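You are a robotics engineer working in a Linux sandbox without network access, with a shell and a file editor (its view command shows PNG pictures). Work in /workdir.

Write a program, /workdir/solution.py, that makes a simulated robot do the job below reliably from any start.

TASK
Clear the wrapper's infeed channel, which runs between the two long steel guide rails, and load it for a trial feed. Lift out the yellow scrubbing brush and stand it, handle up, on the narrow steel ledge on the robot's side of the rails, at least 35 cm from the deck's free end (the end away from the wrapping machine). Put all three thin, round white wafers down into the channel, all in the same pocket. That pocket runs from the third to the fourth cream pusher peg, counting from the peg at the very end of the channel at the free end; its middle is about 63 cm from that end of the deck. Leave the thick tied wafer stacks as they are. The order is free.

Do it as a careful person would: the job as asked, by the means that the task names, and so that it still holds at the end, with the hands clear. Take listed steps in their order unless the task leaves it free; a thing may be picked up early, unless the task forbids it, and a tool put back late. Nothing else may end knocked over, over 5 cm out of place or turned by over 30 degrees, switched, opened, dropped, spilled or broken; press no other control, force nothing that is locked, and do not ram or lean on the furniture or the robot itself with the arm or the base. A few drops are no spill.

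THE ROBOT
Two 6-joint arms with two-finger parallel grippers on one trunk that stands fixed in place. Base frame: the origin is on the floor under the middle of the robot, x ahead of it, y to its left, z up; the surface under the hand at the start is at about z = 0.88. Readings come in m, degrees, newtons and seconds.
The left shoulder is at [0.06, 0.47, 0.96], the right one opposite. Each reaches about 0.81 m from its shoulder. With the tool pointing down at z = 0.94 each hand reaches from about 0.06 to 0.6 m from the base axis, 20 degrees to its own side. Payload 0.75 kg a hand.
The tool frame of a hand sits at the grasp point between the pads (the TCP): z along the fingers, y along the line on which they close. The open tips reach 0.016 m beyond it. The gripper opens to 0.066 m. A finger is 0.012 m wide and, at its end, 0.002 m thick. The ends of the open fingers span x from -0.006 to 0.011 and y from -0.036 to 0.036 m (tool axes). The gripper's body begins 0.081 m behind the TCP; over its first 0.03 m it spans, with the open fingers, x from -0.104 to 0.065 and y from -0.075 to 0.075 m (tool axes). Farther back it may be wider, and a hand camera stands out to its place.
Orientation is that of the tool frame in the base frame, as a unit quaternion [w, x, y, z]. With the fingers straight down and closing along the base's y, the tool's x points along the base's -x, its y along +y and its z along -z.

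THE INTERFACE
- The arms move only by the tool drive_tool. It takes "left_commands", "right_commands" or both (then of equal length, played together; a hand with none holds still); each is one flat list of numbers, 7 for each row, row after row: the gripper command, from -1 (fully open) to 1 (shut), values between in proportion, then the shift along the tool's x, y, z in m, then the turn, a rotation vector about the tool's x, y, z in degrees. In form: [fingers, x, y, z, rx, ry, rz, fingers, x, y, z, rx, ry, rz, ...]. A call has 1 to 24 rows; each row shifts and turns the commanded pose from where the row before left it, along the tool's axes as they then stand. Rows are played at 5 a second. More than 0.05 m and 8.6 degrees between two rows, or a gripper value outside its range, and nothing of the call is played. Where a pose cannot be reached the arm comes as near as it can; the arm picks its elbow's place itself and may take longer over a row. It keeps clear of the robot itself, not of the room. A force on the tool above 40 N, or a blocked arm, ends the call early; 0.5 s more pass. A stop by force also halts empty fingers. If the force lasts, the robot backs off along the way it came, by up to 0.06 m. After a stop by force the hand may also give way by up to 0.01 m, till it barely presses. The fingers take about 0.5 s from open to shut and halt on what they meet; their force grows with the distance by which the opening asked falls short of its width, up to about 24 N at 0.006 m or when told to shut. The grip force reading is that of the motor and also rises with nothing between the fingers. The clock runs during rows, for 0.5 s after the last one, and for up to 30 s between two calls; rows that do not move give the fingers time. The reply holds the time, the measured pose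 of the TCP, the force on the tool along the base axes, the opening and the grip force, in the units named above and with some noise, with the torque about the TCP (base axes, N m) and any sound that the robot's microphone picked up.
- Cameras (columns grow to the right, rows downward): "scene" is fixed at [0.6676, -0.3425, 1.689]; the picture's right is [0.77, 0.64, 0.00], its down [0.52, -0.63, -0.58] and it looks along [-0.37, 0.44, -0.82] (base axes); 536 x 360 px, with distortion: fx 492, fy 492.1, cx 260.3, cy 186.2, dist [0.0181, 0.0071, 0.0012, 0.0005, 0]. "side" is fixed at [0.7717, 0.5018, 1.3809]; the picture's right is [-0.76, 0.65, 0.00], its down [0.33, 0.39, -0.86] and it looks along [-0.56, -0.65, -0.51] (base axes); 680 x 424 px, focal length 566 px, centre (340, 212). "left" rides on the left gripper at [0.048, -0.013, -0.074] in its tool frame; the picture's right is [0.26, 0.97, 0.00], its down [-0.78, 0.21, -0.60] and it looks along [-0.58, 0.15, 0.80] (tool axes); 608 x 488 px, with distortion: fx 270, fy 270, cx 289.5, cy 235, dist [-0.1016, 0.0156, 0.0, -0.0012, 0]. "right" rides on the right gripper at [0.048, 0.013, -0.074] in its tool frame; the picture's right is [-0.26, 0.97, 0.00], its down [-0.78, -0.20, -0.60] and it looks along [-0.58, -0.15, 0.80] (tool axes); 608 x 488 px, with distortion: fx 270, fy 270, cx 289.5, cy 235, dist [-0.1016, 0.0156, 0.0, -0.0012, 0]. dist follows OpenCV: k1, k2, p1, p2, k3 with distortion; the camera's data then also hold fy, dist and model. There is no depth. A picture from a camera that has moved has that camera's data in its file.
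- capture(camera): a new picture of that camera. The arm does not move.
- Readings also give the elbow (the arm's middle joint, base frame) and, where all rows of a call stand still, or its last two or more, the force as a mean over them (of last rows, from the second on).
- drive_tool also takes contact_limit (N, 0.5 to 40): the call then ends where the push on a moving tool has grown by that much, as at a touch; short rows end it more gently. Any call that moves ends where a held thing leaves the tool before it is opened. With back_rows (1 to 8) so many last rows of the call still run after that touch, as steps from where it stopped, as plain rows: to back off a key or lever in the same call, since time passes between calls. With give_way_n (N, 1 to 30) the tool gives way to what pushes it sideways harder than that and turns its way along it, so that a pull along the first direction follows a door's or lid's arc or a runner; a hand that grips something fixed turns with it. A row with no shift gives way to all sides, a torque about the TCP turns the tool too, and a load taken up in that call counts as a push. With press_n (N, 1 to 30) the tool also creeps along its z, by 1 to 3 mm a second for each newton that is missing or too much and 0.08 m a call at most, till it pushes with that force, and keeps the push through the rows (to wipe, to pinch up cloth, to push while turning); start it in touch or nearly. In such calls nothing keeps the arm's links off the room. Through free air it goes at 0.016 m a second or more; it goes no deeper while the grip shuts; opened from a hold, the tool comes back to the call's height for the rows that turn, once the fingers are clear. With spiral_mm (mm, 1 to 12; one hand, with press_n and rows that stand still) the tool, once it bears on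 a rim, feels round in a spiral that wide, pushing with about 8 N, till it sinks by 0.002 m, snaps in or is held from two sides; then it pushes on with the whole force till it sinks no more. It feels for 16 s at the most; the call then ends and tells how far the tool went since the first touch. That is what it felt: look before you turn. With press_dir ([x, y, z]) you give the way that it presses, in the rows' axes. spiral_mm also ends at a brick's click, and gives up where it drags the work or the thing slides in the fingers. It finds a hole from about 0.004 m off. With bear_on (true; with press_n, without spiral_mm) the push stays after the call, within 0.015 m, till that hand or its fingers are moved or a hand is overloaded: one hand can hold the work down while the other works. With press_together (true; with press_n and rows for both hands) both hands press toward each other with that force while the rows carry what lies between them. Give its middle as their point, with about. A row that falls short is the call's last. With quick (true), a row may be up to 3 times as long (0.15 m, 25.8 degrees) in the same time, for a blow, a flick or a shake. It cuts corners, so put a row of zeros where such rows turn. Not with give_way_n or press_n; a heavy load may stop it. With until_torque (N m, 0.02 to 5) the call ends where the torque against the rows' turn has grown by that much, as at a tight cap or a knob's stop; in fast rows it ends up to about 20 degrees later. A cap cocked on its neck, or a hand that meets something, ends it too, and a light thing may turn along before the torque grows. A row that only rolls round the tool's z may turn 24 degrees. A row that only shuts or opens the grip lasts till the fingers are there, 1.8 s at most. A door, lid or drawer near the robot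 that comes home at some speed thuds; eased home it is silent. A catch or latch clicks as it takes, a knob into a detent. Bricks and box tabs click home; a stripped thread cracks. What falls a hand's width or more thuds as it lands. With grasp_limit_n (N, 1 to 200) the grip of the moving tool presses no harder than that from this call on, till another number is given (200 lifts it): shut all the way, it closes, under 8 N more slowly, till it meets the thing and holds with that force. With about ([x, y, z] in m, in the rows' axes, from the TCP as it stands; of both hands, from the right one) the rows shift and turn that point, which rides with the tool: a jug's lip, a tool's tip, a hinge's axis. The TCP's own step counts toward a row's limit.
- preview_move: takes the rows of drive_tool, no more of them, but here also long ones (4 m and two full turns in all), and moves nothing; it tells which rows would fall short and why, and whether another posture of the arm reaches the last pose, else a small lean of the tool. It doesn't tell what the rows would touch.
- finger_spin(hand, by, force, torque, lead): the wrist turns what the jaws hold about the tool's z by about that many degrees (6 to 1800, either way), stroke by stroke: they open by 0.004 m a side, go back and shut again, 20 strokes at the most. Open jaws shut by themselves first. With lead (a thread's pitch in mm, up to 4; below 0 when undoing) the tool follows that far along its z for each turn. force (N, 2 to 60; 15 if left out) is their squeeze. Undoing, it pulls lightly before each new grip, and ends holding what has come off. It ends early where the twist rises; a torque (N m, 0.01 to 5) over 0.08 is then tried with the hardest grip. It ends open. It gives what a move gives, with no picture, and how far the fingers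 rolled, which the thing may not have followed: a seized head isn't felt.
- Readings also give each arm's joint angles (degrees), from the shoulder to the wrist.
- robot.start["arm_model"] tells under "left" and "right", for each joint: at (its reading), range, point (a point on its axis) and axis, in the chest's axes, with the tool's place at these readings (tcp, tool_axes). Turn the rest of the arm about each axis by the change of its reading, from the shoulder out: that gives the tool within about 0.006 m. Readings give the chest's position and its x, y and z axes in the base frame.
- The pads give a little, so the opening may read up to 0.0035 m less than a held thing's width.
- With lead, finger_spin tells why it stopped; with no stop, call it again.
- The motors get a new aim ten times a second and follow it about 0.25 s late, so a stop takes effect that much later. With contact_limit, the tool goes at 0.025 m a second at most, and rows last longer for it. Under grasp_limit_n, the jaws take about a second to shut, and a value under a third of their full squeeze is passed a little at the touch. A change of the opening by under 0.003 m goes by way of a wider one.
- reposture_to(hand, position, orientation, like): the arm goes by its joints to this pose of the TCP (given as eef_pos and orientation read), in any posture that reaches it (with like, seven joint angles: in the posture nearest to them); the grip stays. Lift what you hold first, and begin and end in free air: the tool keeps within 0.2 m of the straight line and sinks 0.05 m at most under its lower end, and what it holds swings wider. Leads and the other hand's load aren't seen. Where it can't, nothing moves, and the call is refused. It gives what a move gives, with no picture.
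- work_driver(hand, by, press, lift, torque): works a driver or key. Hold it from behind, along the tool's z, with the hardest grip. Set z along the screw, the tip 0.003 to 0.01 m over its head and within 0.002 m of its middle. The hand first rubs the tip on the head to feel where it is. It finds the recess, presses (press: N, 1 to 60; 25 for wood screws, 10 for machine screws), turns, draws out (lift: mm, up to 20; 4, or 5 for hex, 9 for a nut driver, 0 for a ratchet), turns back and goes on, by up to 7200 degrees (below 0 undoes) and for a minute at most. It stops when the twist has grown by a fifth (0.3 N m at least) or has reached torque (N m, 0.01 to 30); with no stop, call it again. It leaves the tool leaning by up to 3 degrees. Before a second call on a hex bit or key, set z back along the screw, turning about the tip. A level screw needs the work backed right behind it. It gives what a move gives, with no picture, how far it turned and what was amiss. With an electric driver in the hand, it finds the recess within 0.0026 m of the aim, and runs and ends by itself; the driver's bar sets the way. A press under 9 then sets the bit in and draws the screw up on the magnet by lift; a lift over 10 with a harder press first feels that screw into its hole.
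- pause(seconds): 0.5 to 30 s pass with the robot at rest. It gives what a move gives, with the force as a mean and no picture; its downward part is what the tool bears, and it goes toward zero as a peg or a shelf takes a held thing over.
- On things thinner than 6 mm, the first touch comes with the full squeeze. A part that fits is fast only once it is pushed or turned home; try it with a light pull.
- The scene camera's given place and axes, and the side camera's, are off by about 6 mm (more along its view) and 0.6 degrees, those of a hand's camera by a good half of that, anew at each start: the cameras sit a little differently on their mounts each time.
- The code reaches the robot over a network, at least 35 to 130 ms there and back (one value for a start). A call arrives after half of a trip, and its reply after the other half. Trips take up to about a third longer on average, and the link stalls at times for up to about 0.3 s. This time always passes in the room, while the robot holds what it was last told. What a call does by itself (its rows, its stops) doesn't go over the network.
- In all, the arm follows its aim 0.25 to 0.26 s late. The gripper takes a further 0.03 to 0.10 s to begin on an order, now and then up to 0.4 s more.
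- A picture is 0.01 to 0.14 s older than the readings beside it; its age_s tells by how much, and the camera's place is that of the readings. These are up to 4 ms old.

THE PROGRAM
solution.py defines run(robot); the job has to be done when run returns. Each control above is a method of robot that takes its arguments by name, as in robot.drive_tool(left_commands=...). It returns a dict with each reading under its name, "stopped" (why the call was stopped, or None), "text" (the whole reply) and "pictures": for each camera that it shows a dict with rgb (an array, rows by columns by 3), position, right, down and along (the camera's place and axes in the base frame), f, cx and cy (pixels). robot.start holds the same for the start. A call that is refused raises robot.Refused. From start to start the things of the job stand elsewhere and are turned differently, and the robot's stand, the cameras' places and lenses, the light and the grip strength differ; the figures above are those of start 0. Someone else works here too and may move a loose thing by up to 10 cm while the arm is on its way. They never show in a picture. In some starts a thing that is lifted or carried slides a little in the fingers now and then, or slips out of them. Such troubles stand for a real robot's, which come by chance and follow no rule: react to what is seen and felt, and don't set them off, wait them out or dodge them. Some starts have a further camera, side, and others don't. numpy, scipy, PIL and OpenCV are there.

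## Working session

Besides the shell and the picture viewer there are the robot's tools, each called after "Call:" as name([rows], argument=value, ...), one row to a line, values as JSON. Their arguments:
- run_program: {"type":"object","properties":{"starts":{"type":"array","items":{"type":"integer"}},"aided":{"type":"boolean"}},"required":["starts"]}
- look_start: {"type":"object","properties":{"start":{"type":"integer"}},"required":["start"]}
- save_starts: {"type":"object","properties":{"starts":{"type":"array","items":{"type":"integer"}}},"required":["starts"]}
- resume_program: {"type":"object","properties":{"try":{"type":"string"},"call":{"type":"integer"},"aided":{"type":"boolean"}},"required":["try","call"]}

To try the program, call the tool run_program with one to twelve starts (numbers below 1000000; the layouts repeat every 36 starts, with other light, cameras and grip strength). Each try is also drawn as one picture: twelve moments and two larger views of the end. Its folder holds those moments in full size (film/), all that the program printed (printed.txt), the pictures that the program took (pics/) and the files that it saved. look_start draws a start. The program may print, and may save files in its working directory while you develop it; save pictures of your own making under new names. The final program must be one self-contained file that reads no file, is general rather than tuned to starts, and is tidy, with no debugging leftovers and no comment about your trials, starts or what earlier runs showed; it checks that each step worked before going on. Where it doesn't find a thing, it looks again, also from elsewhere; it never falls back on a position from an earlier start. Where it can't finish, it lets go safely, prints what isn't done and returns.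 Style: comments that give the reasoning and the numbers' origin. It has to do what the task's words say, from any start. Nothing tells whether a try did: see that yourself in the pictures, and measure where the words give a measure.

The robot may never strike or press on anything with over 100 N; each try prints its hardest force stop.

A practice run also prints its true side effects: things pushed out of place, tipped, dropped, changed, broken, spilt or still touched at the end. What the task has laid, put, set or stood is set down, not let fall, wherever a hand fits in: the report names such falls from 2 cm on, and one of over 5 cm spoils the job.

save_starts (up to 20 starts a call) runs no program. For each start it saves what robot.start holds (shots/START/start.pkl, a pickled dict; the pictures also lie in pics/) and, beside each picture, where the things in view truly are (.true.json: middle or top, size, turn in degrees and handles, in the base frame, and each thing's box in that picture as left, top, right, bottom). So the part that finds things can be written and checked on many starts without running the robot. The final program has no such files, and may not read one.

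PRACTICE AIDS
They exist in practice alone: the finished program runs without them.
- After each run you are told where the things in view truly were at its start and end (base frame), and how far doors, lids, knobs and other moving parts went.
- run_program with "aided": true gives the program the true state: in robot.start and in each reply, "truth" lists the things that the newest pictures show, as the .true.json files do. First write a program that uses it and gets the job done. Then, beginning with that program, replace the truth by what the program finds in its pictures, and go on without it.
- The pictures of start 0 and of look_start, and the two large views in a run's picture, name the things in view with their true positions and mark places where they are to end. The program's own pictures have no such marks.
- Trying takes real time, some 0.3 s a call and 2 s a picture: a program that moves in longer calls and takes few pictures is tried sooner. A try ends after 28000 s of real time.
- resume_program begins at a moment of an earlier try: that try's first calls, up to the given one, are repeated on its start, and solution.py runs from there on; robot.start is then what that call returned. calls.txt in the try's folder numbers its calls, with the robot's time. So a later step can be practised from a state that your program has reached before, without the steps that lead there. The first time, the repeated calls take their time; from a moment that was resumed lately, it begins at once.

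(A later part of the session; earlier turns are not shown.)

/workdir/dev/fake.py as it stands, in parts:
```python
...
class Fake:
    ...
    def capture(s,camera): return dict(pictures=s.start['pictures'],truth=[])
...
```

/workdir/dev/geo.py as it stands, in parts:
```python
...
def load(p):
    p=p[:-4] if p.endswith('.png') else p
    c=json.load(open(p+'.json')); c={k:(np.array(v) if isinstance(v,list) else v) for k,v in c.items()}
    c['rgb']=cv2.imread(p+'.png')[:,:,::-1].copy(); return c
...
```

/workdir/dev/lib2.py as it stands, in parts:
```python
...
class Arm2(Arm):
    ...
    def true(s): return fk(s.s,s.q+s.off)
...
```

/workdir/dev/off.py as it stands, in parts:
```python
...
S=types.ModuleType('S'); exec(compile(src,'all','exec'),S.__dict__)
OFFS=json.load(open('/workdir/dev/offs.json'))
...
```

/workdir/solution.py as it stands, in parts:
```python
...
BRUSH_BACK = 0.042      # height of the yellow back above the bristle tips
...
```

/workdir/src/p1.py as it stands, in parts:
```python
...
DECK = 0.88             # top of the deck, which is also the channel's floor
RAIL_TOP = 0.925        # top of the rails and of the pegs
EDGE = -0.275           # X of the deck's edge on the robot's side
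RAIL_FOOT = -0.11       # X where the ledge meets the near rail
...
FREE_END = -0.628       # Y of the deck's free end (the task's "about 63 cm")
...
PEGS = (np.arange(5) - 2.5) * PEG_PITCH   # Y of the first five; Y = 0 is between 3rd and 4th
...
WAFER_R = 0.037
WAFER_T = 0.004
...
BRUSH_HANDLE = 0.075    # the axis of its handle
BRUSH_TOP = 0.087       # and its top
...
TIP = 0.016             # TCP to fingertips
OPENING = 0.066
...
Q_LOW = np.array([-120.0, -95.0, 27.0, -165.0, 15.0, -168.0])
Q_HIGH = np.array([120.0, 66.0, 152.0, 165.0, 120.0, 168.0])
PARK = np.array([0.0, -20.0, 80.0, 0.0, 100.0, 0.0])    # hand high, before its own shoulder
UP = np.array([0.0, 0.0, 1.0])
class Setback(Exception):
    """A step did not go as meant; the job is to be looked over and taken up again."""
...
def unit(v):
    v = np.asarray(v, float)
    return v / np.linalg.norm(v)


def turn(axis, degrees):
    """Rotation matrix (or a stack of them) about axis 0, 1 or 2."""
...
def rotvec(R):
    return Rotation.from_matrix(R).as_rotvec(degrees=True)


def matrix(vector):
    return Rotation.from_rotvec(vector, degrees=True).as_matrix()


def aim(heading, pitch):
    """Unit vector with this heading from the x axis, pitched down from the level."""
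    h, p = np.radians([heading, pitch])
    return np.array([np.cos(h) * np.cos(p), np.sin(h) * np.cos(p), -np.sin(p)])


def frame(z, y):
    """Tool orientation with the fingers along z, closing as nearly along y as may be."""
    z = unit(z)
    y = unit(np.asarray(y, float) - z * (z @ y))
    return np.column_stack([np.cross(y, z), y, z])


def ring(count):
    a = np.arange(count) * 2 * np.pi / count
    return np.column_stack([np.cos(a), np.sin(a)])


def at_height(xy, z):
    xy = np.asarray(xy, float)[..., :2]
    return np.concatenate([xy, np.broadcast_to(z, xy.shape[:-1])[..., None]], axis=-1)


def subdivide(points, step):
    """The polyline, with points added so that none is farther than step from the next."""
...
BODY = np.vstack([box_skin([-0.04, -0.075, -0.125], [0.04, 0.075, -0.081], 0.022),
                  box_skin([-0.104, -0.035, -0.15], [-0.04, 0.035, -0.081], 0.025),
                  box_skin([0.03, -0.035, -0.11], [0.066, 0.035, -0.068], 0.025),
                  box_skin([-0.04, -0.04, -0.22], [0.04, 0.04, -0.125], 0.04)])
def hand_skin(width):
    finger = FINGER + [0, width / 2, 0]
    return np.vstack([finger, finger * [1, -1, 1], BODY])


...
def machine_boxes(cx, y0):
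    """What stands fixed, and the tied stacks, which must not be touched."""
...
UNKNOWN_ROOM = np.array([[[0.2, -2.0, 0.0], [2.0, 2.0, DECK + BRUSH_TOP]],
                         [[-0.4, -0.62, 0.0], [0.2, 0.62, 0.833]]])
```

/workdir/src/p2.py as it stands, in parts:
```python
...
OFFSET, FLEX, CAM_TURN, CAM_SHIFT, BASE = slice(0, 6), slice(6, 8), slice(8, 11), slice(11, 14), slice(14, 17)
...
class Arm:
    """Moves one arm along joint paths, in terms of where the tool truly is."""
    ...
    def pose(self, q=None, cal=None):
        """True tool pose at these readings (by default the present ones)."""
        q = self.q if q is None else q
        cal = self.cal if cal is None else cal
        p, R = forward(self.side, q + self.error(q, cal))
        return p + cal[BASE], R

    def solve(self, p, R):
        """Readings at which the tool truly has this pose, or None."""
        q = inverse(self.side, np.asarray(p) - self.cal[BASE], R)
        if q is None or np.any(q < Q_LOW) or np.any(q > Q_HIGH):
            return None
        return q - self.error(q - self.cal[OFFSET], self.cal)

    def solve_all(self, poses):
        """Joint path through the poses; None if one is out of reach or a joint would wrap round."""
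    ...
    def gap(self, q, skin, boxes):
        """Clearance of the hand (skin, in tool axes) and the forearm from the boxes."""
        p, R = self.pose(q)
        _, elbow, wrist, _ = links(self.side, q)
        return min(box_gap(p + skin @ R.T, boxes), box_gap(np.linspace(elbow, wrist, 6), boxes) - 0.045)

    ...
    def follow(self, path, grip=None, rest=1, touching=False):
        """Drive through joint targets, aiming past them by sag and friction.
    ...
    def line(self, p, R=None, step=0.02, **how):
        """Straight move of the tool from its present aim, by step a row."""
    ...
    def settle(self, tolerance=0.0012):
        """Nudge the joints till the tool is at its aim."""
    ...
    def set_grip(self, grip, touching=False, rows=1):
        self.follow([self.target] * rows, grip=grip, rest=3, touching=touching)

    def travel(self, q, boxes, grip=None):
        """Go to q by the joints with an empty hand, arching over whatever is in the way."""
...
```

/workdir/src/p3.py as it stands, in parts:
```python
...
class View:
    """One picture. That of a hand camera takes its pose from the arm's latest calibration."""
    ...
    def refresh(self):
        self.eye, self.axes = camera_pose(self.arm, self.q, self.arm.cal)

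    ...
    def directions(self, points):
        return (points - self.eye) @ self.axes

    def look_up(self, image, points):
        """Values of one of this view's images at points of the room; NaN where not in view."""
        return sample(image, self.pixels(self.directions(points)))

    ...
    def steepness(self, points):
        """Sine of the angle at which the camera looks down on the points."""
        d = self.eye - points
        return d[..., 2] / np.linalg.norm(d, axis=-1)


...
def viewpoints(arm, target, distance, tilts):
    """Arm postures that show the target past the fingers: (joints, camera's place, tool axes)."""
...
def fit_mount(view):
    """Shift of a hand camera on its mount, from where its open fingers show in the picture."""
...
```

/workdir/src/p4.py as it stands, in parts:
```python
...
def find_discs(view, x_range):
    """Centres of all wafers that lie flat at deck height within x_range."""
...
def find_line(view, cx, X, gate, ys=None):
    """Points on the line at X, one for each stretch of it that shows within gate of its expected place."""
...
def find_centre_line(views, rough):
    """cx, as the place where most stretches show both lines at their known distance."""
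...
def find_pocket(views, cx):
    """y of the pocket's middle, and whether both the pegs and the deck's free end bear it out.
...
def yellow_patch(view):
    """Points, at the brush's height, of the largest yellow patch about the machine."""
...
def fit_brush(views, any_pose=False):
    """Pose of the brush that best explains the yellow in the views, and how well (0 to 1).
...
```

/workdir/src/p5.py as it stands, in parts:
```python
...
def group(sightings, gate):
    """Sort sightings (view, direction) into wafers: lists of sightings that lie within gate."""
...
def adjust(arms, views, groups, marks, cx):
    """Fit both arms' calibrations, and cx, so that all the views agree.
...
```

```bash
cd /workdir && cat > src/p6.py <<'E'


# --------------------------------------------------------------------------
# What is where
# --------------------------------------------------------------------------

# Calibration views, for the left arm (y is mirrored for the right): the point looked at
# (X, y), the distance, where the camera should be from that point, and the hand's roll.
# They vary height, slant and roll, since that is what tells the joints' offsets apart.
SURVEY = [((-0.21, 0.42), 0.32, (-0.03, 0.00), 0),
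          ((0.00, 0.25), 0.30, (-0.08, 0.03), 0),
          ((-0.21, 0.15), 0.31, (0.00, 0.02), 0),
          ((-0.21, -0.08), 0.32, (-0.04, 0.12), -20),
          ((-0.21, 0.00), 0.25, (0.03, 0.12), -90),
          ((-0.21, 0.05), 0.22, (-0.15, 0.00), -90),
          ((-0.20, 0.10), 0.25, (-0.10, -0.02), 180),
          ((-0.20, 0.05), 0.28, (0.05, 0.10), 160)]


class Watch:
    """Keeps track, with the cameras, of the machine, the wafers and the brush."""

    def __init__(self, robot):
        self.robot = robot
        self.left, self.right = self.arms = [Arm(robot, "left"), Arm(robot, "right")]
        self.active = None          # the arm that is away from its parking place
        self.cx = self.y0 = None
        self.wafers = []            # centres of the wafers that lie flat at deck height
        self.brush = None           # its pose, while it is not in a hand

    def boxes(self, brush=True):
        if self.y0 is None:
            return UNKNOWN_ROOM
        boxes = machine_boxes(self.cx, self.y0)
        if brush and self.brush is not None:
            p, R = self.brush
            parts = [p + part @ R.T for part in (BRUSH_BACK, BRUSH_ARCH)]
            boxes = np.vstack([boxes, [[part.min(axis=0), part.max(axis=0)] for part in parts]])
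        return boxes

    def go(self, arm, q, grip=None):
        """Travel with one arm; the other is parked first, so the two never share the room."""
        if self.active is not arm:
            self.park()
        self.active = arm
        arm.travel(q, self.boxes(), grip)

    def park(self):
        if self.active is not None:
            self.active.travel(PARK, self.boxes(), grip=-1)
            self.active = None

    def snap(self, arm):
        return View(self.robot.capture(camera=arm.name)["pictures"][arm.name], arm)

    def look(self, arm, target, distance=0.28, offset=(0.0, 0.0), roll=None, unlike=(), grip=-1):
        """A picture of the target, or None if this arm cannot show it.

        The camera stands as near to offset from above the target as the arm allows,
        and away from where the views in unlike were taken.
        """
        def cost(option):
            q, eye, R = option
            c = np.linalg.norm((eye - target)[:2] - offset) / 0.05 + np.abs(q - arm.q).max() / 60
            if roll is not None:
                c += np.linalg.norm(R[:, 1] - aim(90 + roll * arm.side, 0)) / 0.2
            return c + sum(max(0.0, 0.12 - np.linalg.norm(eye - view.eye)) / 0.015 for view in unlike)

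        target, skin, boxes = np.asarray(target, float), hand_skin(OPENING), self.boxes()
        for q, _, _ in sorted(viewpoints(arm, target, distance, (6, 18, 30, 42)), key=cost):
            if arm.gap(q, skin, boxes) > 0.035:
                self.go(arm, q, grip)
                return self.snap(arm)
        return None

    def look_with_either(self, target, **how):
        """The same with the arm that is at work, or else the nearer one."""
        nearer = self.arms if target[1] > 0 else self.arms[::-1]
        at_work = [self.active] if self.active and target[1] * self.active.side > -0.08 else []
        for arm in at_work + nearer:
            view = self.look(arm, target, **how)
            if view is not None:
                return view
        raise Setback("neither camera can be brought to see there")

    def survey(self):
        """Calibrate both arms, and find the machine, the pocket and the wafers."""
        for arm in self.arms:
            arm.travel(PARK, UNKNOWN_ROOM, grip=-1)
        self.active = None
        rough, views = self.rough_centre_line()
        for arm in self.arms:
            for (X, y), distance, (dx, dy), roll in SURVEY:
                views.append(self.look(arm, [rough + X, y * arm.side, DECK], distance, (dx, dy * arm.side), roll))
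        views = [view for view in views if view is not None]
        for arm in self.arms:
            shifts = [fit_mount(view) for view in views if view.arm is arm]
            arm.cal_prior[CAM_SHIFT] = arm.cal[CAM_SHIFT] = np.median(shifts, axis=0)
        for view in views:
            view.refresh()
        # Wafers alone make the views agree well enough for the lines to be found.
        for gate in (0.05, 0.02):
            self.calibrate(views, rough, gate, None)
        cx = self.calibrate(views, find_centre_line(views, rough), 0.01, 0.012)

        # The pocket is believed only once the supposed free end has been looked at squarely.
        y0, _ = find_pocket(views, cx)
        for attempt in range(5):
            view = self.look(self.right, [cx - 0.21, y0 + FREE_END, DECK], 0.3, (0.0, 0.06), 0,
                             unlike=views[len(views) - attempt:])
            views += [view] if view is not None else []
            cx = self.calibrate(views, cx, 0.006, 0.004)
            supposed, (y0, sure) = y0, find_pocket(views, cx)
            if sure and abs(y0 - supposed) < 0.05:
                break
            view = self.look(self.right, [cx, y0 + PEGS[1], RAIL_TOP], 0.25, unlike=views[-4:])
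            views += [view] if view is not None else []
        else:
            raise Setback("the pegs and the deck's free end were not made out")
        self.cx, self.y0 = cx, y0
        for view in views:
            self.note_wafers(view)

    def rough_centre_line(self):
        """A first idea of cx from the brush, which lies in the channel; and the hand views it took."""
        patch, views = yellow_patch(View(self.robot.capture(camera="scene")["pictures"]["scene"])), []
        # 0.55 m ahead is as far as a hand camera can be brought over the bench.
        for arm, y in ((self.left, 0.15), (self.right, -0.15), (self.right, -0.45), (self.left, 0.45)):
            if patch is None:
                views.append(self.look(arm, [0.55, y, DECK], 0.36, (-0.15, 0.0), 0))
                patch = yellow_patch(views[-1]) if views[-1] is not None else None
        if patch is None:
            raise Setback("the brush and its channel were not found")
        return float(np.median(patch[:, 0])), views

    def calibrate(self, views, cx, wafer_gate, line_gate):
        sightings = [(view, unit(view.directions(at_height(centre, RIM))))
                     for view in views for centre in find_discs(view, cx + np.array([-0.35, -0.05]))]
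        marks = [(view, unit(view.directions(point)), X, DECK)
                 for view in views for X in (EDGE, RAIL_FOOT) if line_gate
                 for point in find_line(view, cx, X, line_gate)]
        groups, _ = group(sightings, wafer_gate)
        if not marks and all(len(members) < 2 for members in groups):
            return cx
        cx, miss = adjust(self.arms, views, groups, marks, cx)
        if line_gate and (len(marks) < 30 or miss > 0.002):
            raise Setback("the pictures of the deck do not agree")
        return cx

    def note_wafers(self, view):
        """Bring the list of wafers on the ledge up to date; returns those seen in this view."""
        seen = find_discs(view, self.cx + np.array([EDGE - 0.02, RAIL_FOOT]))
        seen = [centre for centre in seen if FREE_END < centre[1] - self.y0 < 0.6]
        kept = []
        for centre in self.wafers:
            # A wafer is struck off when it shows a little way off, or when its place is plainly bare.
            face = view.look_up(view.white, at_height(centre + ring(12) * 0.02, RIM))
            bare = np.mean(face < WHITE - 0.1) > 0.4 and view.steepness(at_height(centre, RIM)) > 0.6
            if not bare and all(np.linalg.norm(centre - other) > 0.05 for other in seen):
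                kept.append(centre)
        self.wafers = kept + seen
        return seen

    def find_wafer(self, arm, near, view=None):
        """Where the wafer supposed to be near this point is now, and the view that shows it."""
        tried = []
        for _ in range(4):
            if view is None:
                view = self.look(arm, at_height(near, RIM), 0.2, unlike=tried, grip=arm.grip)
            if view is None:
                break
            seen = [centre for centre in self.note_wafers(view) if np.linalg.norm(centre - near) < 0.04]
            if seen:
                return seen[0], view
            if not any(np.linalg.norm(centre - near) < 0.04 for centre in self.wafers):
                break
            tried, view = tried + [view], None      # in a lamp's glare: look from elsewhere
        self.wafers = [centre for centre in self.wafers if np.linalg.norm(centre - near) > 0.04]
        raise Setback("a wafer is not where it was")

    def search_ledge(self, wanted):
        """Look along the ledge, each time from another side, till this many wafers are known."""
        for offset in ((0.0, 0.03), (-0.09, -0.08), (0.06, 0.1)):
            for y in sorted((-0.55, -0.33, -0.11, 0.11, 0.33, 0.55), key=abs):
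                if len(self.wafers) >= wanted:
                    return
                if FREE_END < y - self.y0 < 0.6:
                    self.note_wafers(self.look_with_either([self.cx - 0.21, y, DECK], distance=0.3, offset=offset, roll=0))

    def find_brush(self):
        """Find the brush from two sides, starting where it was last."""
        places = [] if self.brush is None else [self.brush[0][:2]]
        places += [[self.cx + X, self.y0 + Y] for Y in (0.0, -0.25, 0.25, 0.45, -0.5) for X in (0.0, -0.19)]
        for place in places:
            patch = yellow_patch(self.look_with_either(at_height(place, RAIL_TOP), distance=0.3, roll=0))
            if patch is None:
                continue
            views = []
            for _ in range(3):
                views.append(self.look_with_either(patch.mean(axis=0), distance=0.26, unlike=views))
                p, R, quality = fit_brush(views)
                if len(views) > 1 and quality > 0.7:
                    self.brush = p, R
                    return
            p, R, quality = fit_brush(views, any_pose=True)
            if quality > 0.6:
                self.brush = p, R
                return
        raise Setback("the brush was not found")
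E
cat > src/p7.py <<'E'


# --------------------------------------------------------------------------
# The job
# --------------------------------------------------------------------------

BRUSH_X = -0.168        # where the brush is stood: its back is 26 mm from the rail
BRUSH_MIN_Y = FREE_END + 0.35 + 0.082 + 0.02      # all of it over 35 cm from the free end, 2 cm to spare
OUTER_LANE = -0.25      # a wafer here rests well on the deck and passes the standing brush
INSET = 0.009           # a wafer ready to be pinched has its centre this far inside the edge
TIP_GAP = 0.008         # the lower fingertip rises this far outside the edge, whose lip it could catch on
PINCH_PITCH = 16        # as level as the finger slide can be brought over the robot's base plate
HELD = np.array([0.0, 0.0, TIP + INSET + TIP_GAP])      # a pinched wafer's centre, in tool axes
HELD_WAFER = HELD + np.insert(ring(24) * WAFER_R, 1, 0.0, axis=1)
PRESS = 0.007           # aiming this far into a wafer presses with 5 to 10 N, as the arm gives about 1 mm a newton


def grip_for(width):
    return 1 - 2 * width / OPENING


def wafer_hold(arm, heading, pitch):
    """Tool axes that hold a wafer with one finger over it and one under; the arms mirror each other."""
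    return frame(aim(heading * arm.side, pitch), UP * arm.side)


class Job(Watch):
    """The steps of the job. Each checks its own result and raises Setback if it is not as meant."""

    def __init__(self, robot):
        super().__init__(robot)
        self.loaded = 0
        self.loader = self.lay_pose = None

    def plan(self, arm, poses, skin, boxes, margin):
        """Joint path through the poses if all are within reach and clear by margin, else None."""
        path = arm.solve_all(poses)
        if path is not None and all(arm.gap(q, skin, boxes) >= margin for q in path):
            return path
        return None

    # ---- the brush ----

    def brush_stands(self):
        if self.brush is None:
            return False
        p, R = self.brush
        return (R[2, 2] > 0.95 and abs(p[2] - DECK) < 0.015 and p[1] - self.y0 > BRUSH_MIN_Y - 0.015
                and EDGE + 0.04 < p[0] - self.cx < RAIL_FOOT - 0.03)

    def in_brush_way(self, y):
        """The wafers that lie where the brush would stand at y."""
        return [w for w in self.wafers if abs(w[1] - y) < 0.082 + WAFER_R + 0.015
                and w[0] - self.cx > OUTER_LANE + 0.007]

    def brush_spots(self):
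        """Places along the ledge, best first: free of wafers, and away from the pocket and the loading."""
        def cost(y):
            busy = np.clip(y, min(self.y0, 0) - 0.03, max(self.y0, 0) + 0.03)
            behind = sum((w[1] - y) * (y - busy) > 0 for w in self.wafers)
            return len(self.in_brush_way(y)) + 0.3 * behind + 8 * max(0.0, 0.25 - abs(y - busy)) + abs(y - self.y0)
        return sorted(self.y0 + np.arange(BRUSH_MIN_Y, 0.46, 0.02), key=cost)

    def brush_route(self, y):
        """Poses of the brush from where it is to its place: over the rail, then low along the ledge."""
        p, R = self.brush
        heading = np.degrees(np.arctan2(R[1, 0], R[0, 0]))
        upright = turn(2, np.copysign(90, heading))
        high = max(RAIL_TOP + 0.017, p[2] + 0.02)
        x = self.cx + BRUSH_X
        if p[0] - self.cx < RAIL_FOOT and R[2, 2] > 0.95:
            high = p[2] + 0.022
        lift = [(point, R) for point in subdivide([p, at_height(p, high)], 0.012)[1:]]
        swing = rotvec(upright @ R.T)
        across = np.linspace(0, 1, int(max(abs(x - p[0]) / 0.018, np.linalg.norm(swing) / 5)) + 2)[1:]
        lift += [(np.array([p[0] + (x - p[0]) * t, p[1], high]), matrix(swing * t) @ R) for t in across]
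        low = DECK + 0.022
        rest = subdivide([[x, p[1], high], [x, p[1] + (y - p[1]) * 0.15, low], [x, y, low], [x, y, DECK + 0.008]], 0.018)
        return lift + [(point, upright) for point in rest[1:]]

    def plan_brush(self, arm, y):
        """A grip on the handle with which this arm can take the brush to y: (grip pose, hover joints, path)."""
        p, R = self.brush
        route, boxes = self.brush_route(y), self.boxes(brush=False)
        handle = p + R[:, 2] * BRUSH_HANDLE
        along = R[:, 0] * np.sign(R[1, 0])
        across = unit(np.cross(along, UP))
        # The jaws close across the handle; the tool may lean along it and a little across it.
        leans = itertools.product((0, 15, -15, 30, -30, 42, -42, 52, -52), (0, 12, 24, 34), (1, -1))
        for a, b, flip in sorted(leans, key=lambda lean: abs(lean[0]) + 1.5 * lean[1]):
            z = unit(along * np.tan(np.radians(a)) + across * np.tan(np.radians(b)) - UP)
            tool = frame(z, flip * np.cross(z, along))
            hover = handle - z * 0.03 + UP * 0.05
            inside_p, inside_R = R.T @ (handle - p), R.T @ tool
            poses = [(hover, tool), (handle, tool)] + [(bp + bR @ inside_p, bR @ inside_R) for bp, bR in route]
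            path = self.plan(arm, poses, hand_skin(0.05), boxes, 0.008)
            # Keep a little reach in hand, for the brush is measured once more from the hover.
            if path is not None and min(q[2] for q in path) > Q_LOW[2] + 4 and min(q[4] for q in path) > 25:
                return (handle, tool), path[0], path[2:]
        return None

    def move_brush(self):
        """Lift the brush out by its handle and stand it on the ledge."""
        self.find_brush()
        if self.brush_stands():
            return
        arms = self.arms if self.brush[0][1] > 0 else self.arms[::-1]
        choice = next(((arm, y) for y in self.brush_spots() for arm in arms if self.plan_brush(arm, y)), None)
        if choice is None:
            raise Setback("the brush is out of reach")
        arm, y = choice
        for wafer in self.in_brush_way(y):
            self.slide_to(wafer, [(self.cx + OUTER_LANE, wafer[1] + dy) for dy in (0, 0.04, -0.04, 0.09, -0.09)])

        # It may have been moved meanwhile, so it is measured again from just above.
        self.go(arm, self.plan_brush(arm, y)[1], grip=-1)
        view = self.snap(arm)
        self.note_wafers(view)
        if self.brush[1][2, 2] > 0.95 and abs(self.brush[0][2] - DECK) < 0.015:
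            p, R, quality = fit_brush([view])
            if quality < 0.6 or np.linalg.norm(p - self.brush[0]) > 0.015:
                raise Setback("the brush is not where it was")
        plan = self.plan_brush(arm, y)
        (handle, tool), _, path = plan
        arm.line(handle - tool[:, 2] * 0.025, tool, step=0.015, grip=grip_for(0.054))
        arm.settle()
        arm.line(handle, step=0.008)
        arm.settle(0.002)
        arm.set_grip(1, touching=True)
        if not 0.017 < arm.width < 0.03:
            raise Setback("the jaws did not close on the brush's handle")

        self.brush = None
        try:
            arm.follow(path)
            arm.settle(0.002)
            # 4 mm past the nominal touch, so that it stands on its bristles before it is let go.
            arm.line(arm.pose(arm.target)[0] - UP * 0.012, step=0.003, touching=True)
            arm.set_grip(grip_for(0.054), touching=True, rows=3)
        finally:
            self.brush = at_height(arm.pose()[0], DECK), turn(2, 90)
        p, R = arm.pose()
        arm.line(p - R[:, 2] * 0.025 + UP * 0.06, step=0.012)
        self.find_brush()
        if not self.brush_stands():
            raise Setback("the brush does not stand on the ledge")

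    # ---- sliding wafers ----

    def route_is_free(self, route):
        """Whether a wafer can slide along the route without coming any closer than it is to what is near."""
        points = subdivide(route, 0.01)
        gaps = [np.linalg.norm(points - other, axis=1) - 2 * WAFER_R
                for other in self.wafers if np.linalg.norm(other - route[0]) > 0.04]
        for low, high in self.boxes():
            if high[2] > DECK + 0.005:
                outside = np.maximum(np.maximum(low[:2] - points, points - high[:2]), 0)
                gaps.append(np.linalg.norm(outside, axis=1) - WAFER_R)
        return all(gap.min() >= min(0.006, gap[0] - 0.001) for gap in gaps)

    def plan_slide(self, arm, route):
        """Tool axes for sliding a wafer along the route with the shut fingertips, and the joints to look from."""
        skin, boxes, options = hand_skin(0.0), self.boxes(), []
        for pitch, heading, roll in itertools.product((82, 70, 60, 52), range(-90, 91, 22), (0, 40, -40, 80, -80)):
            R = frame(aim(heading, pitch), aim(heading + 90, 0)) @ turn(2, roll)
            q = arm.solve(self.slide_hover(route[0], R), R)
            if q is not None and q[2] > Q_LOW[2] + 4 and q[4] > 30:
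                options.append((np.abs(q - arm.q).max() + 1.5 * (90 - pitch) + 0.3 * abs(q[3]), len(options), R))
        for _, _, R in sorted(options):
            # The fingertips are checked as if 12 mm higher, since they are meant to touch.
            poses = [(self.slide_hover(route[0], R), R)]
            poses += [(self.slide_pose(point, R, 0.012), R) for point in subdivide(route, 0.03)]
            poses += [(self.slide_hover(route[-1], R), R)]
            path = self.plan(arm, poses, skin, boxes, 0.011)
            if path is not None and min(q[2] for q in path) > Q_LOW[2] + 4:
                return R, path[0]
        return None

    @staticmethod
    def slide_pose(centre, R, height):
        """TCP with the lowest corner of the shut fingertips this high over the wafer.

        They touch it 6 mm from its centre away from the edge, so that it cannot be tipped over the edge.
        """
        corners = np.array([[x, y, TIP] for x in (-0.006, 0.011) for y in (-0.002, 0.002)]) @ R.T
        lowest = corners[:, 2].min()
        weights = np.exp((lowest - corners[:, 2]) / 0.002)
        return at_height(centre + [0.006, 0] - weights @ corners[:, :2] / weights.sum(),
                         DECK + WAFER_T + height - lowest)

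    def slide_hover(self, centre, R):
        """TCP above a wafer, drawn aside so that the camera sees all of it past the fingers."""
        return at_height(centre, DECK) - R[:, 2] * 0.045 + UP * 0.04 - R[:, 0] * 0.03

    def slide_to(self, wafer, goals, arms=None):
        """Slide a wafer to the first goal that it has a free way to; returns its new centre and a view of it."""
        arms = arms or (self.arms if wafer[1] > 0 else self.arms[::-1])
        for goal in np.array(goals):
            lanes = [wafer[0], self.cx + OUTER_LANE, self.cx - 0.2, self.cx - 0.155]
            routes = [[wafer, goal]] + [[wafer, np.array([x, wafer[1]]), np.array([x, goal[1]]), goal] for x in lanes]
            for route, arm in itertools.product(filter(self.route_is_free, routes), arms):
                plan = self.plan_slide(arm, route)
                if plan is not None:
                    return self.slide(arm, route, *plan)
        return None

    def slide(self, arm, route, R, hover):
        self.go(arm, hover, grip=1)
        arm.set_grip(1)
        view = self.snap(arm)
        start, seen_in = self.find_wafer(arm, route[0], view)
        if np.linalg.norm(start - route[0]) > 0.012:
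            raise Setback("a wafer has been moved")
        if seen_in is not view:
            self.go(arm, hover, grip=1)
        route = [start] + route[1:]
        arm.line(self.slide_pose(start, R, 0.012), R, step=0.015)
        arm.settle()
        origin = arm.pose()[0] - self.slide_pose(start, R, 0.012)
        self.wafers = [w for w in self.wafers if np.linalg.norm(w - start) > 0.04] + [route[-1]]
        arm.line(self.slide_pose(start, R, -PRESS), step=0.005, touching=True)
        path = arm.solve_all([(self.slide_pose(point, R, -PRESS), R) for point in subdivide(route, 0.009)[1:]])
        if path is None:
            raise Setback("a wafer cannot be slid that far")
        arm.follow(path, touching=True)
        # The soft arm trails by some millimetres; the wafer is where the fingertips are, so that is made up.
        for _ in range(2):
            short = at_height(self.slide_pose(route[-1], R, 0) + origin - arm.pose()[0], 0.0)
            if np.linalg.norm(short) > 0.0012:
                arm.line(arm.pose(arm.target)[0] + 0.8 * short, step=0.003, touching=True)
        # Slacken the sideways pull before lifting, or it would flick the wafer on.
        arm.line(at_height(arm.pose()[0], arm.pose(arm.target)[0][2]), touching=True)
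        arm.line(arm.pose()[0] + UP * 0.014, step=0.004, touching=True)
        arm.line(self.slide_hover(route[-1], R))
        return self.find_wafer(arm, route[-1], self.snap(arm))

    def inset(self, centre, view):
        """How far inside the deck's edge a wafer's centre lies, by the edge beside it where that shows."""
        edge = find_line(view, self.cx, EDGE, 0.006, centre[1] + np.array([-0.09, -0.06, 0.06, 0.09]))
        return centre[0] - (np.median(edge[:, 0]) if len(edge) > 1 else self.cx + EDGE)

    # ---- loading wafers ----

    def lay_poses(self, arm, heading, pitch, ahead):
        """Tool axes, and the TCP over the pocket, down in it, and drawn out from under the wafer."""
        R = wafer_hold(arm, heading, pitch)
        sine = np.sin(np.radians(pitch))
        # The wafer's leading rim just meets the floor, or the wafers that are there.
        centre = [self.cx, self.y0 - ahead * arm.side, DECK + WAFER_T * self.loaded + 0.002 + WAFER_R * sine]
        down = centre - R @ HELD
        slope = aim(-90 * arm.side, pitch + 8)
        over = down + slope * (RAIL_TOP + 0.012 - DECK - WAFER_T * self.loaded) / slope[2]
        return R, over, down, down - aim(heading * arm.side, 28) * 0.028

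    def choose_loader(self):
        """The arm, and its posture, that lays a wafer flattest and most nearly along the channel.

        Along the channel the lower finger can open down between the rails, so the wafer is
        lowered on it nearly to the floor. The wafer is laid ahead of the pocket's middle to
        keep that finger off the peg behind.
        """
        boxes = self.boxes(brush=False)
        for heading, pitch in itertools.product((-80, -70, -60, -50, -40), (48, 52, 56, 60)):
            for arm in self.arms if self.y0 > 0 else self.arms[::-1]:
                R, over, down, out = self.lay_poses(arm, heading, pitch, 0.04)
                path = self.plan(arm, [(p, R) for p in (over, down, out, out + UP * 0.06)],
                                 hand_skin(OPENING), boxes, 0.006)
                if path is not None and min(q[2] for q in path) > Q_LOW[2] + 3 and min(q[4] for q in path) > 25:
                    self.loader, self.lay_pose = arm, (heading, pitch, 0.04)
                    return
        raise Setback("the pocket is out of reach")

    def pinch_poses(self, centre, inset, heading):
        """Tool axes, and the TCP at each stage of pinching a wafer at the edge."""
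        arm = self.loader
        R = wafer_hold(arm, heading, PINCH_PITCH)
        forward_, upward = aim(heading * arm.side, 0), R[:, 1] * arm.side
        # A turned fingertip reaches nearer to the edge with its corner.
        reach = (inset + TIP_GAP + 0.008 * abs(forward_[1])) / forward_[0]
        tip = at_height(centre, DECK) - forward_ * reach

        def tcp(lower_tip, width):
            return lower_tip - R[:, 2] * TIP + upward * width / 2

        under = tcp(tip - UP * 0.012, OPENING)
        back = under - forward_ * 0.035
        raised = tcp(tip + UP * 0.002, OPENING)
        # Shut, the wafer slopes with the fingers and its far rim is still on the deck.
        shut = tcp(tip + UP * ((WAFER_R + reach) * np.sin(np.radians(PINCH_PITCH)) + 0.001), 0.0)
        return R, back + UP * 0.085, back, under, raised, shut

    def plan_carry(self, start, heading):
        """Joint path from the pinch to over the pocket: low along the ledge, crossing the rail only there."""
        arm, boxes = self.loader, self.boxes()
        lay_heading, lay_pitch, _ = self.lay_pose
        R, over, _, _ = self.lay_poses(arm, *self.lay_pose)
        end = over + R @ HELD
        first = start + wafer_hold(arm, heading, PINCH_PITCH) @ HELD
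        high = end[2] - WAFER_R * np.sin(np.radians(lay_pitch))
        skin = np.vstack([hand_skin(WAFER_T), HELD_WAFER])
        top = DECK + BRUSH_TOP + 0.02
        for level, lane, share in itertools.product((DECK + 0.022, high, top), (-0.19, -0.245), (1.0, 0.6, 0.2)):
            # Each key is x, y and lowest z of the wafer, the tool's heading and its pitch.
            middle = heading + (lay_heading - heading) * share
            keys = [[*first[:2], DECK + 0.001, heading, PINCH_PITCH],
                    [first[0] + 0.01, first[1], DECK + 0.02, heading, 26],
                    [self.cx + lane, first[1], level, heading, lay_pitch],
                    [self.cx + lane, end[1], level, middle, lay_pitch],
                    [self.cx + min(lane + 0.02, -0.17), end[1], max(level, high), middle, lay_pitch],
                    [end[0], end[1], max(level, high), lay_heading, lay_pitch],
                    [end[0], end[1], high, lay_heading, lay_pitch]]
            scale = np.array([1, 1, 1, 0.004, 0.004])      # 4 degrees count as one step of 16 mm
            steps = subdivide(np.array(keys) * scale, 0.016)[1:] / scale
            # Where the tool swings past the line of the forearm, it has to dip to keep the wrist bent.
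            swing = np.sin(np.pi * np.clip((steps[:, 3] - heading) / (lay_heading - heading), 0, 1))
            for dip in (0, 12, 24):
                poses = []
                for (x, y, z, h, pitch), bend in zip(steps, swing):
                    R = wafer_hold(arm, h, pitch + dip * bend)
                    poses.append((np.array([x, y, z - WAFER_R * R[2, 2]]) - R @ HELD, R))
                path = arm.solve_all(poses)
                if (path is not None and min(q[4] for q in path) > 22
                        and all(arm.gap(q, skin, boxes) > 0.008 for q in path[2:])):
                    return path
        return None

    def plan_pinch(self, centre, inset):
        """The heading in which the loader can pinch a wafer here and take it to the pocket, or None."""
        for heading in (0, -12, 12, -24):
            R, *stages = self.pinch_poses(centre, inset, heading)
            # The fingers are meant to come close here; the rest of the hand is checked.
            path = self.plan(self.loader, [(p, R) for p in stages], BODY, self.boxes(), 0.006)
            if (path is not None and Q_LOW[2] + 5 < min(q[2] for q in path) and max(q[2] for q in path) < Q_HIGH[2] - 4
                    and self.plan_carry(stages[-1], heading) is not None):
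                return heading
        return None

    def bring_to_edge(self):
        """Slide the handiest wafer to the edge, within the loader's reach; returns its centre and inset."""
        arm = self.loader
        edge = self.cx + EDGE
        ys = [y for y in np.arange(-0.24, 0.25, 0.02)
              if all(self.plan_pinch(np.array([edge + INSET, y + dy]), INSET) == 0 for dy in (-0.012, 0.012))]
        if not ys:
            raise Setback("no place on the edge is within reach")
        arms = [arm] + [other for other in self.arms if other is not arm]
        for wafer in sorted(self.wafers, key=lambda w: min(abs(w[1] - y) for y in ys) + 0.3 * w[0]):
            # First only to where it is still safe on the deck; the last bit is measured.
            goals = [(edge + INSET + 0.012, y) for y in sorted(ys, key=lambda y: abs(y - wafer[1]))]
            near = np.linalg.norm(wafer - goals[0]) < 0.02
            result = self.find_wafer(arm, wafer) if near else self.slide_to(wafer, goals, arms)
            if result is not None:
                break
        else:
            raise Setback("no wafer has a free way to the edge")
        centre, view = result
        if view.arm is not arm:
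            centre, view = self.find_wafer(arm, centre)
        for _ in range(5):
            inset = self.inset(centre, view)
            if INSET - 0.005 < inset < INSET + 0.0025:
                return centre, inset
            result = self.slide_to(centre, [(centre[0] - inset + INSET, np.clip(centre[1], ys[0], ys[-1]))], [arm])
            if result is None:
                break
            centre, view = result
        raise Setback("a wafer could not be brought to the edge")

    def pinch(self, centre, inset):
        """Take the wafer by its overhang; returns the path to over the pocket."""
        arm = self.loader
        heading = self.plan_pinch(centre, inset)
        if heading is None:
            raise Setback("the wafer cannot be pinched where it lies")
        R, above, back, under, raised, shut = self.pinch_poses(centre, inset, heading)
        self.go(arm, arm.solve(above, R), grip=-1)
        arm.line(back)
        arm.settle()
        arm.line(under, step=0.008)
        arm.settle()
        # Rise to the wafer with open jaws first: caught under the deck's lip, the hand will not follow.
        arm.line(raised, step=0.004, touching=True)
        if arm.pose()[0][2] < raised[2] - 0.006:
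            arm.line(back, step=0.008, touching=True)
            raise Setback("the lower finger met the deck's edge")
        arm.line(shut, step=0.004, grip=1, rest=3, touching=True)
        self.wafers = [w for w in self.wafers if np.linalg.norm(w - centre) > 0.04]
        if not 0.0012 < arm.width < 0.008:
            raise Setback("the jaws did not close on the wafer")
        return self.plan_carry(shut, heading)

    def load_wafer(self):
        """Bring one wafer from the ledge into the pocket."""
        if not self.wafers:
            self.search_ledge(3 - self.loaded)
        if not self.wafers:
            raise Setback("no further wafer was found")
        if self.loader is None:
            self.choose_loader()
        arm = self.loader
        arm.follow(self.pinch(*self.bring_to_edge()))
        arm.settle()
        if arm.width < 0.0012:
            raise Setback("the wafer slipped out on the way")
        R, _, down, out = self.lay_poses(arm, *self.lay_pose)
        arm.line(down, step=0.006, touching=True)
        # Opened slowly, the jaws let the wafer sink on the lower finger, which then slides out from under it.
        arm.set_grip(-1, touching=True, rows=10)
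        arm.line(out, step=0.003, touching=True)
        arm.line(out + UP * 0.06, step=0.012)
        self.loaded += 1

    def recover(self):
        """Get the working hand up and free, setting down what it may hold."""
        arm = self.active
        if arm is None:
            return
        arm.set_grip(-1, touching=True, rows=6)
        arm.line(arm.pose()[0] + UP * 0.06, step=0.012)

    def work(self):
        while True:
            if self.y0 is None:
                self.survey()
            elif not self.brush_stands():
                self.move_brush()
            elif self.loaded < 3:
                self.load_wafer()
            else:
                self.park()
                return


def run(robot):
    job = Job(robot)
    for _ in range(4):
        try:
            job.work()
            return
        except Setback as setback:
            print("Setback:", setback)
            job.recover()
E
cat > dev/t9.py <<'E'
import sys; sys.path.insert(0,'/workdir/dev')
from off import *
def layout(n):
    T={}
    for f in glob.glob(f'/workdir/shots/{n}/pics/*.true.json'):
        for t in json.load(open(f))['things']:
            if 'centre' in t: T[(t['name'],tuple(t['centre']))]=t
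    return [np.array(k[1][:2]) for k in T if k[0]=='single sago wafer'],[T[k] for k in T if k[0]=='scrubbing brush'][0],OFFS[str(n)]
def job(n):
    W,B,(cx,y0)=layout(n); J=S.Job(types.SimpleNamespace(start=pickle.load(open(f'/workdir/shots/{n}/start.pkl','rb'))))
    J.cx,J.y0,J.wafers=cx,y0,W; J.brush=(np.r_[B['centre'][:2],0.88],S.turn(2,B['yaw'])); return J
if __name__=='__main__':
  for n in (map(int,sys.argv[1:]) if sys.argv[1:] else range(36)):
    t=time.time(); J=job(n); print(n,'%.2f %.2f'%(J.cx,J.y0),end=' ')
    arms=J.arms if J.brush[0][1]>0 else J.arms[::-1]
    ch=next(((a,y) for y in J.brush_spots() for a in arms if J.plan_brush(a,y)),None)
    if ch is None: print('NO BRUSH'); continue
    a,y=ch; print(a.name[0],'Y %.2f'%(y-J.y0),'block',len(J.in_brush_way(y)),J.plan_brush(a,y)[0][1][:,2].round(2),end=' ')
    J.brush=(np.array([J.cx+S.BRUSH_X,y,0.88]),S.turn(2,90))
    try: J.choose_loader()
    except S.Setback: print('NO LOADER'); continue
    print(J.loader.name[0],J.lay_pose,end=' '); t1=time.time()
    ys=np.arange(-0.24,0.25,0.03); print(''.join({None:'.',0:'0',-12:'a',12:'b',-24:'c'}[J.plan_pinch(np.array([J.cx+S.EDGE+S.INSET,y]),S.INSET)] for y in ys),'%.1f %.1fs'%(t1-t,time.time()-t1))
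E
python3 dev/t9.py
```

```text
0 0.55 0.03 l Y 0.28 block 0 [ 0.16 -0.66 -0.73] l (-80, 52, 0.04) ...ca000000000000 0.1 0.8s
1 0.60 0.08 l Y 0.28 block 0 [ 0.13 -0.78 -0.61] NO LOADER
2 0.55 -0.02 r Y 0.20 block 0 [ 0.13  0.78 -0.61] NO LOADER
3 0.65 0.23 l Y 0.28 block 0 [ 0.56 -0.   -0.83] NO LOADER
4 0.60 0.08 l Y 0.28 block 0 [ 0.13 -0.78 -0.61] NO LOADER
5 0.65 -0.17 r Y -0.18 block 1 [ 0.55  0.2  -0.81] NO LOADER
6 0.55 -0.07 r Y 0.00 block 0 [ 0.    0.67 -0.74] r (-80, 52, 0.04) 00000000000ac.... 0.4 8.3s
7 0.65 0.23 l Y 0.28 block 0 [ 0.56 -0.   -0.83] NO LOADER
8 0.55 -0.07 r Y -0.18 block 1 [ 0.    0.67 -0.74] r (-80, 52, 0.04) 000000000000ac... 0.7 1.3s
9 0.65 0.23 l Y 0.28 block 0 [ 0.56 -0.   -0.83] NO LOADER
10 0.65 0.23 l Y 0.28 block 0 [ 0.56 -0.   -0.83] NO LOADER
11 0.55 -0.07 r Y -0.18 block 1 [ 0.    0.67 -0.74] r (-80, 52, 0.04) 000000000000ac... 0.7 1.3s
12 0.60 -0.12 r Y -0.18 block 1 [ 0.56 -0.   -0.83] r (-80, 52, 0.04) 00000000000ac.... 0.5 1.7s
13 0.60 -0.22 r Y -0.18 block 0 [ 0.2   0.25 -0.95] r (-80, 52, 0.04) 00000000000ac.... 0.1 1.1s
14 0.55 0.03 l Y 0.42 block 0 [ 0.16 -0.66 -0.73] l (-80, 52, 0.04) ...ca000000000000 0.1 0.7s
15 0.55 0.13 l Y 0.28 block 0 [-0.   -0.5  -0.87] l (-80, 52, 0.04) ...ca000000000000 0.1 0.8s
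16 0.55 -0.07 r Y -0.18 block 1 [ 0.    0.67 -0.74] r (-80, 52, 0.04) 000000000000ac... 0.8 1.4s
17 0.55 0.23 l Y 0.28 block 0 [-0.   -0.26 -0.97] l (-80, 56, 0.04) ....a000000000000 0.1 0.9s
18 0.60 -0.12 r Y -0.18 block 1 [ 0.56 -0.   -0.83] r (-80, 52, 0.04) 00000000000ac.... 0.5 1.9s
19 0.55 0.03 l Y 0.28 block 0 [ 0.16 -0.66 -0.73] l (-80, 52, 0.04) ...ca000000000000 0.1 0.9s
20 0.60 -0.07 r Y -0.18 block 0 [ 0.55  0.22 -0.81] NO LOADER
21 0.60 -0.22 r Y -0.18 block 0 [ 0.2   0.25 -0.95] r (-80, 52, 0.04) 00000000000ac.... 0.1 1.2s
22 0.55 0.03 l Y 0.28 block 0 [ 0.16 -0.66 -0.73] l (-80, 52, 0.04) ...ca000000000000 0.1 0.8s
23 0.60 0.18 l Y 0.28 block 0 [ 0.18 -0.49 -0.85] l (-80, 52, 0.04) ....ca00000000000 0.1 1.0s
24 0.55 -0.07 r Y -0.18 block 0 [ 0.01  0.67 -0.74] r (-80, 52, 0.04) 000000000000ac... 0.4 1.4s
25 0.55 -0.17 r Y -0.18 block 1 [ 0.21 -0.   -0.98] r (-80, 52, 0.04) 000000000000ac... 0.4 1.4s
26 0.55 0.13 l Y 0.28 block 0 [-0.   -0.5  -0.87] l (-80, 52, 0.04) ...ca000000000000 0.1 0.8s
27 0.55 0.03 l Y 0.28 block 0 [ 0.16 -0.66 -0.73] l (-80, 52, 0.04) ...ca000000000000 0.1 0.8s
28 0.55 0.13 l Y 0.28 block 0 [-0.   -0.5  -0.87] l (-80, 52, 0.04) ...ca000000000000 0.1 0.8s
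29 0.55 -0.17 r Y 0.34 block 0 [ 0.01  0.79 -0.61] r (-80, 52, 0.04) 000000000000ac... 0.8 0.9s
30 0.55 0.03 l Y 0.28 block 0 [ 0.16 -0.66 -0.73] l (-80, 52, 0.04) ...ca000000000000 0.1 0.9s
31 0.55 -0.07 r Y -0.18 block 1 [ 0.    0.67 -0.74] r (-80, 52, 0.04) 000000000000ac... 0.8 1.5s
32 0.65 0.13 l Y 0.28 block 0 [ 0.5  -0.43 -0.75] NO LOADER
33 0.55 0.23 l Y 0.28 block 0 [-0.   -0.26 -0.97] l (-80, 56, 0.04) ....a000000000000 0.1 0.9s
34 0.70 0.28 l Y 0.28 block 0 [ 0.55 -0.22 -0.81] NO LOADER
35 0.55 0.03 l Y 0.28 block 0 [ 0.16 -0.66 -0.73] l (-80, 52, 0.04) ...ca000000000000 0.1 0.9s
```

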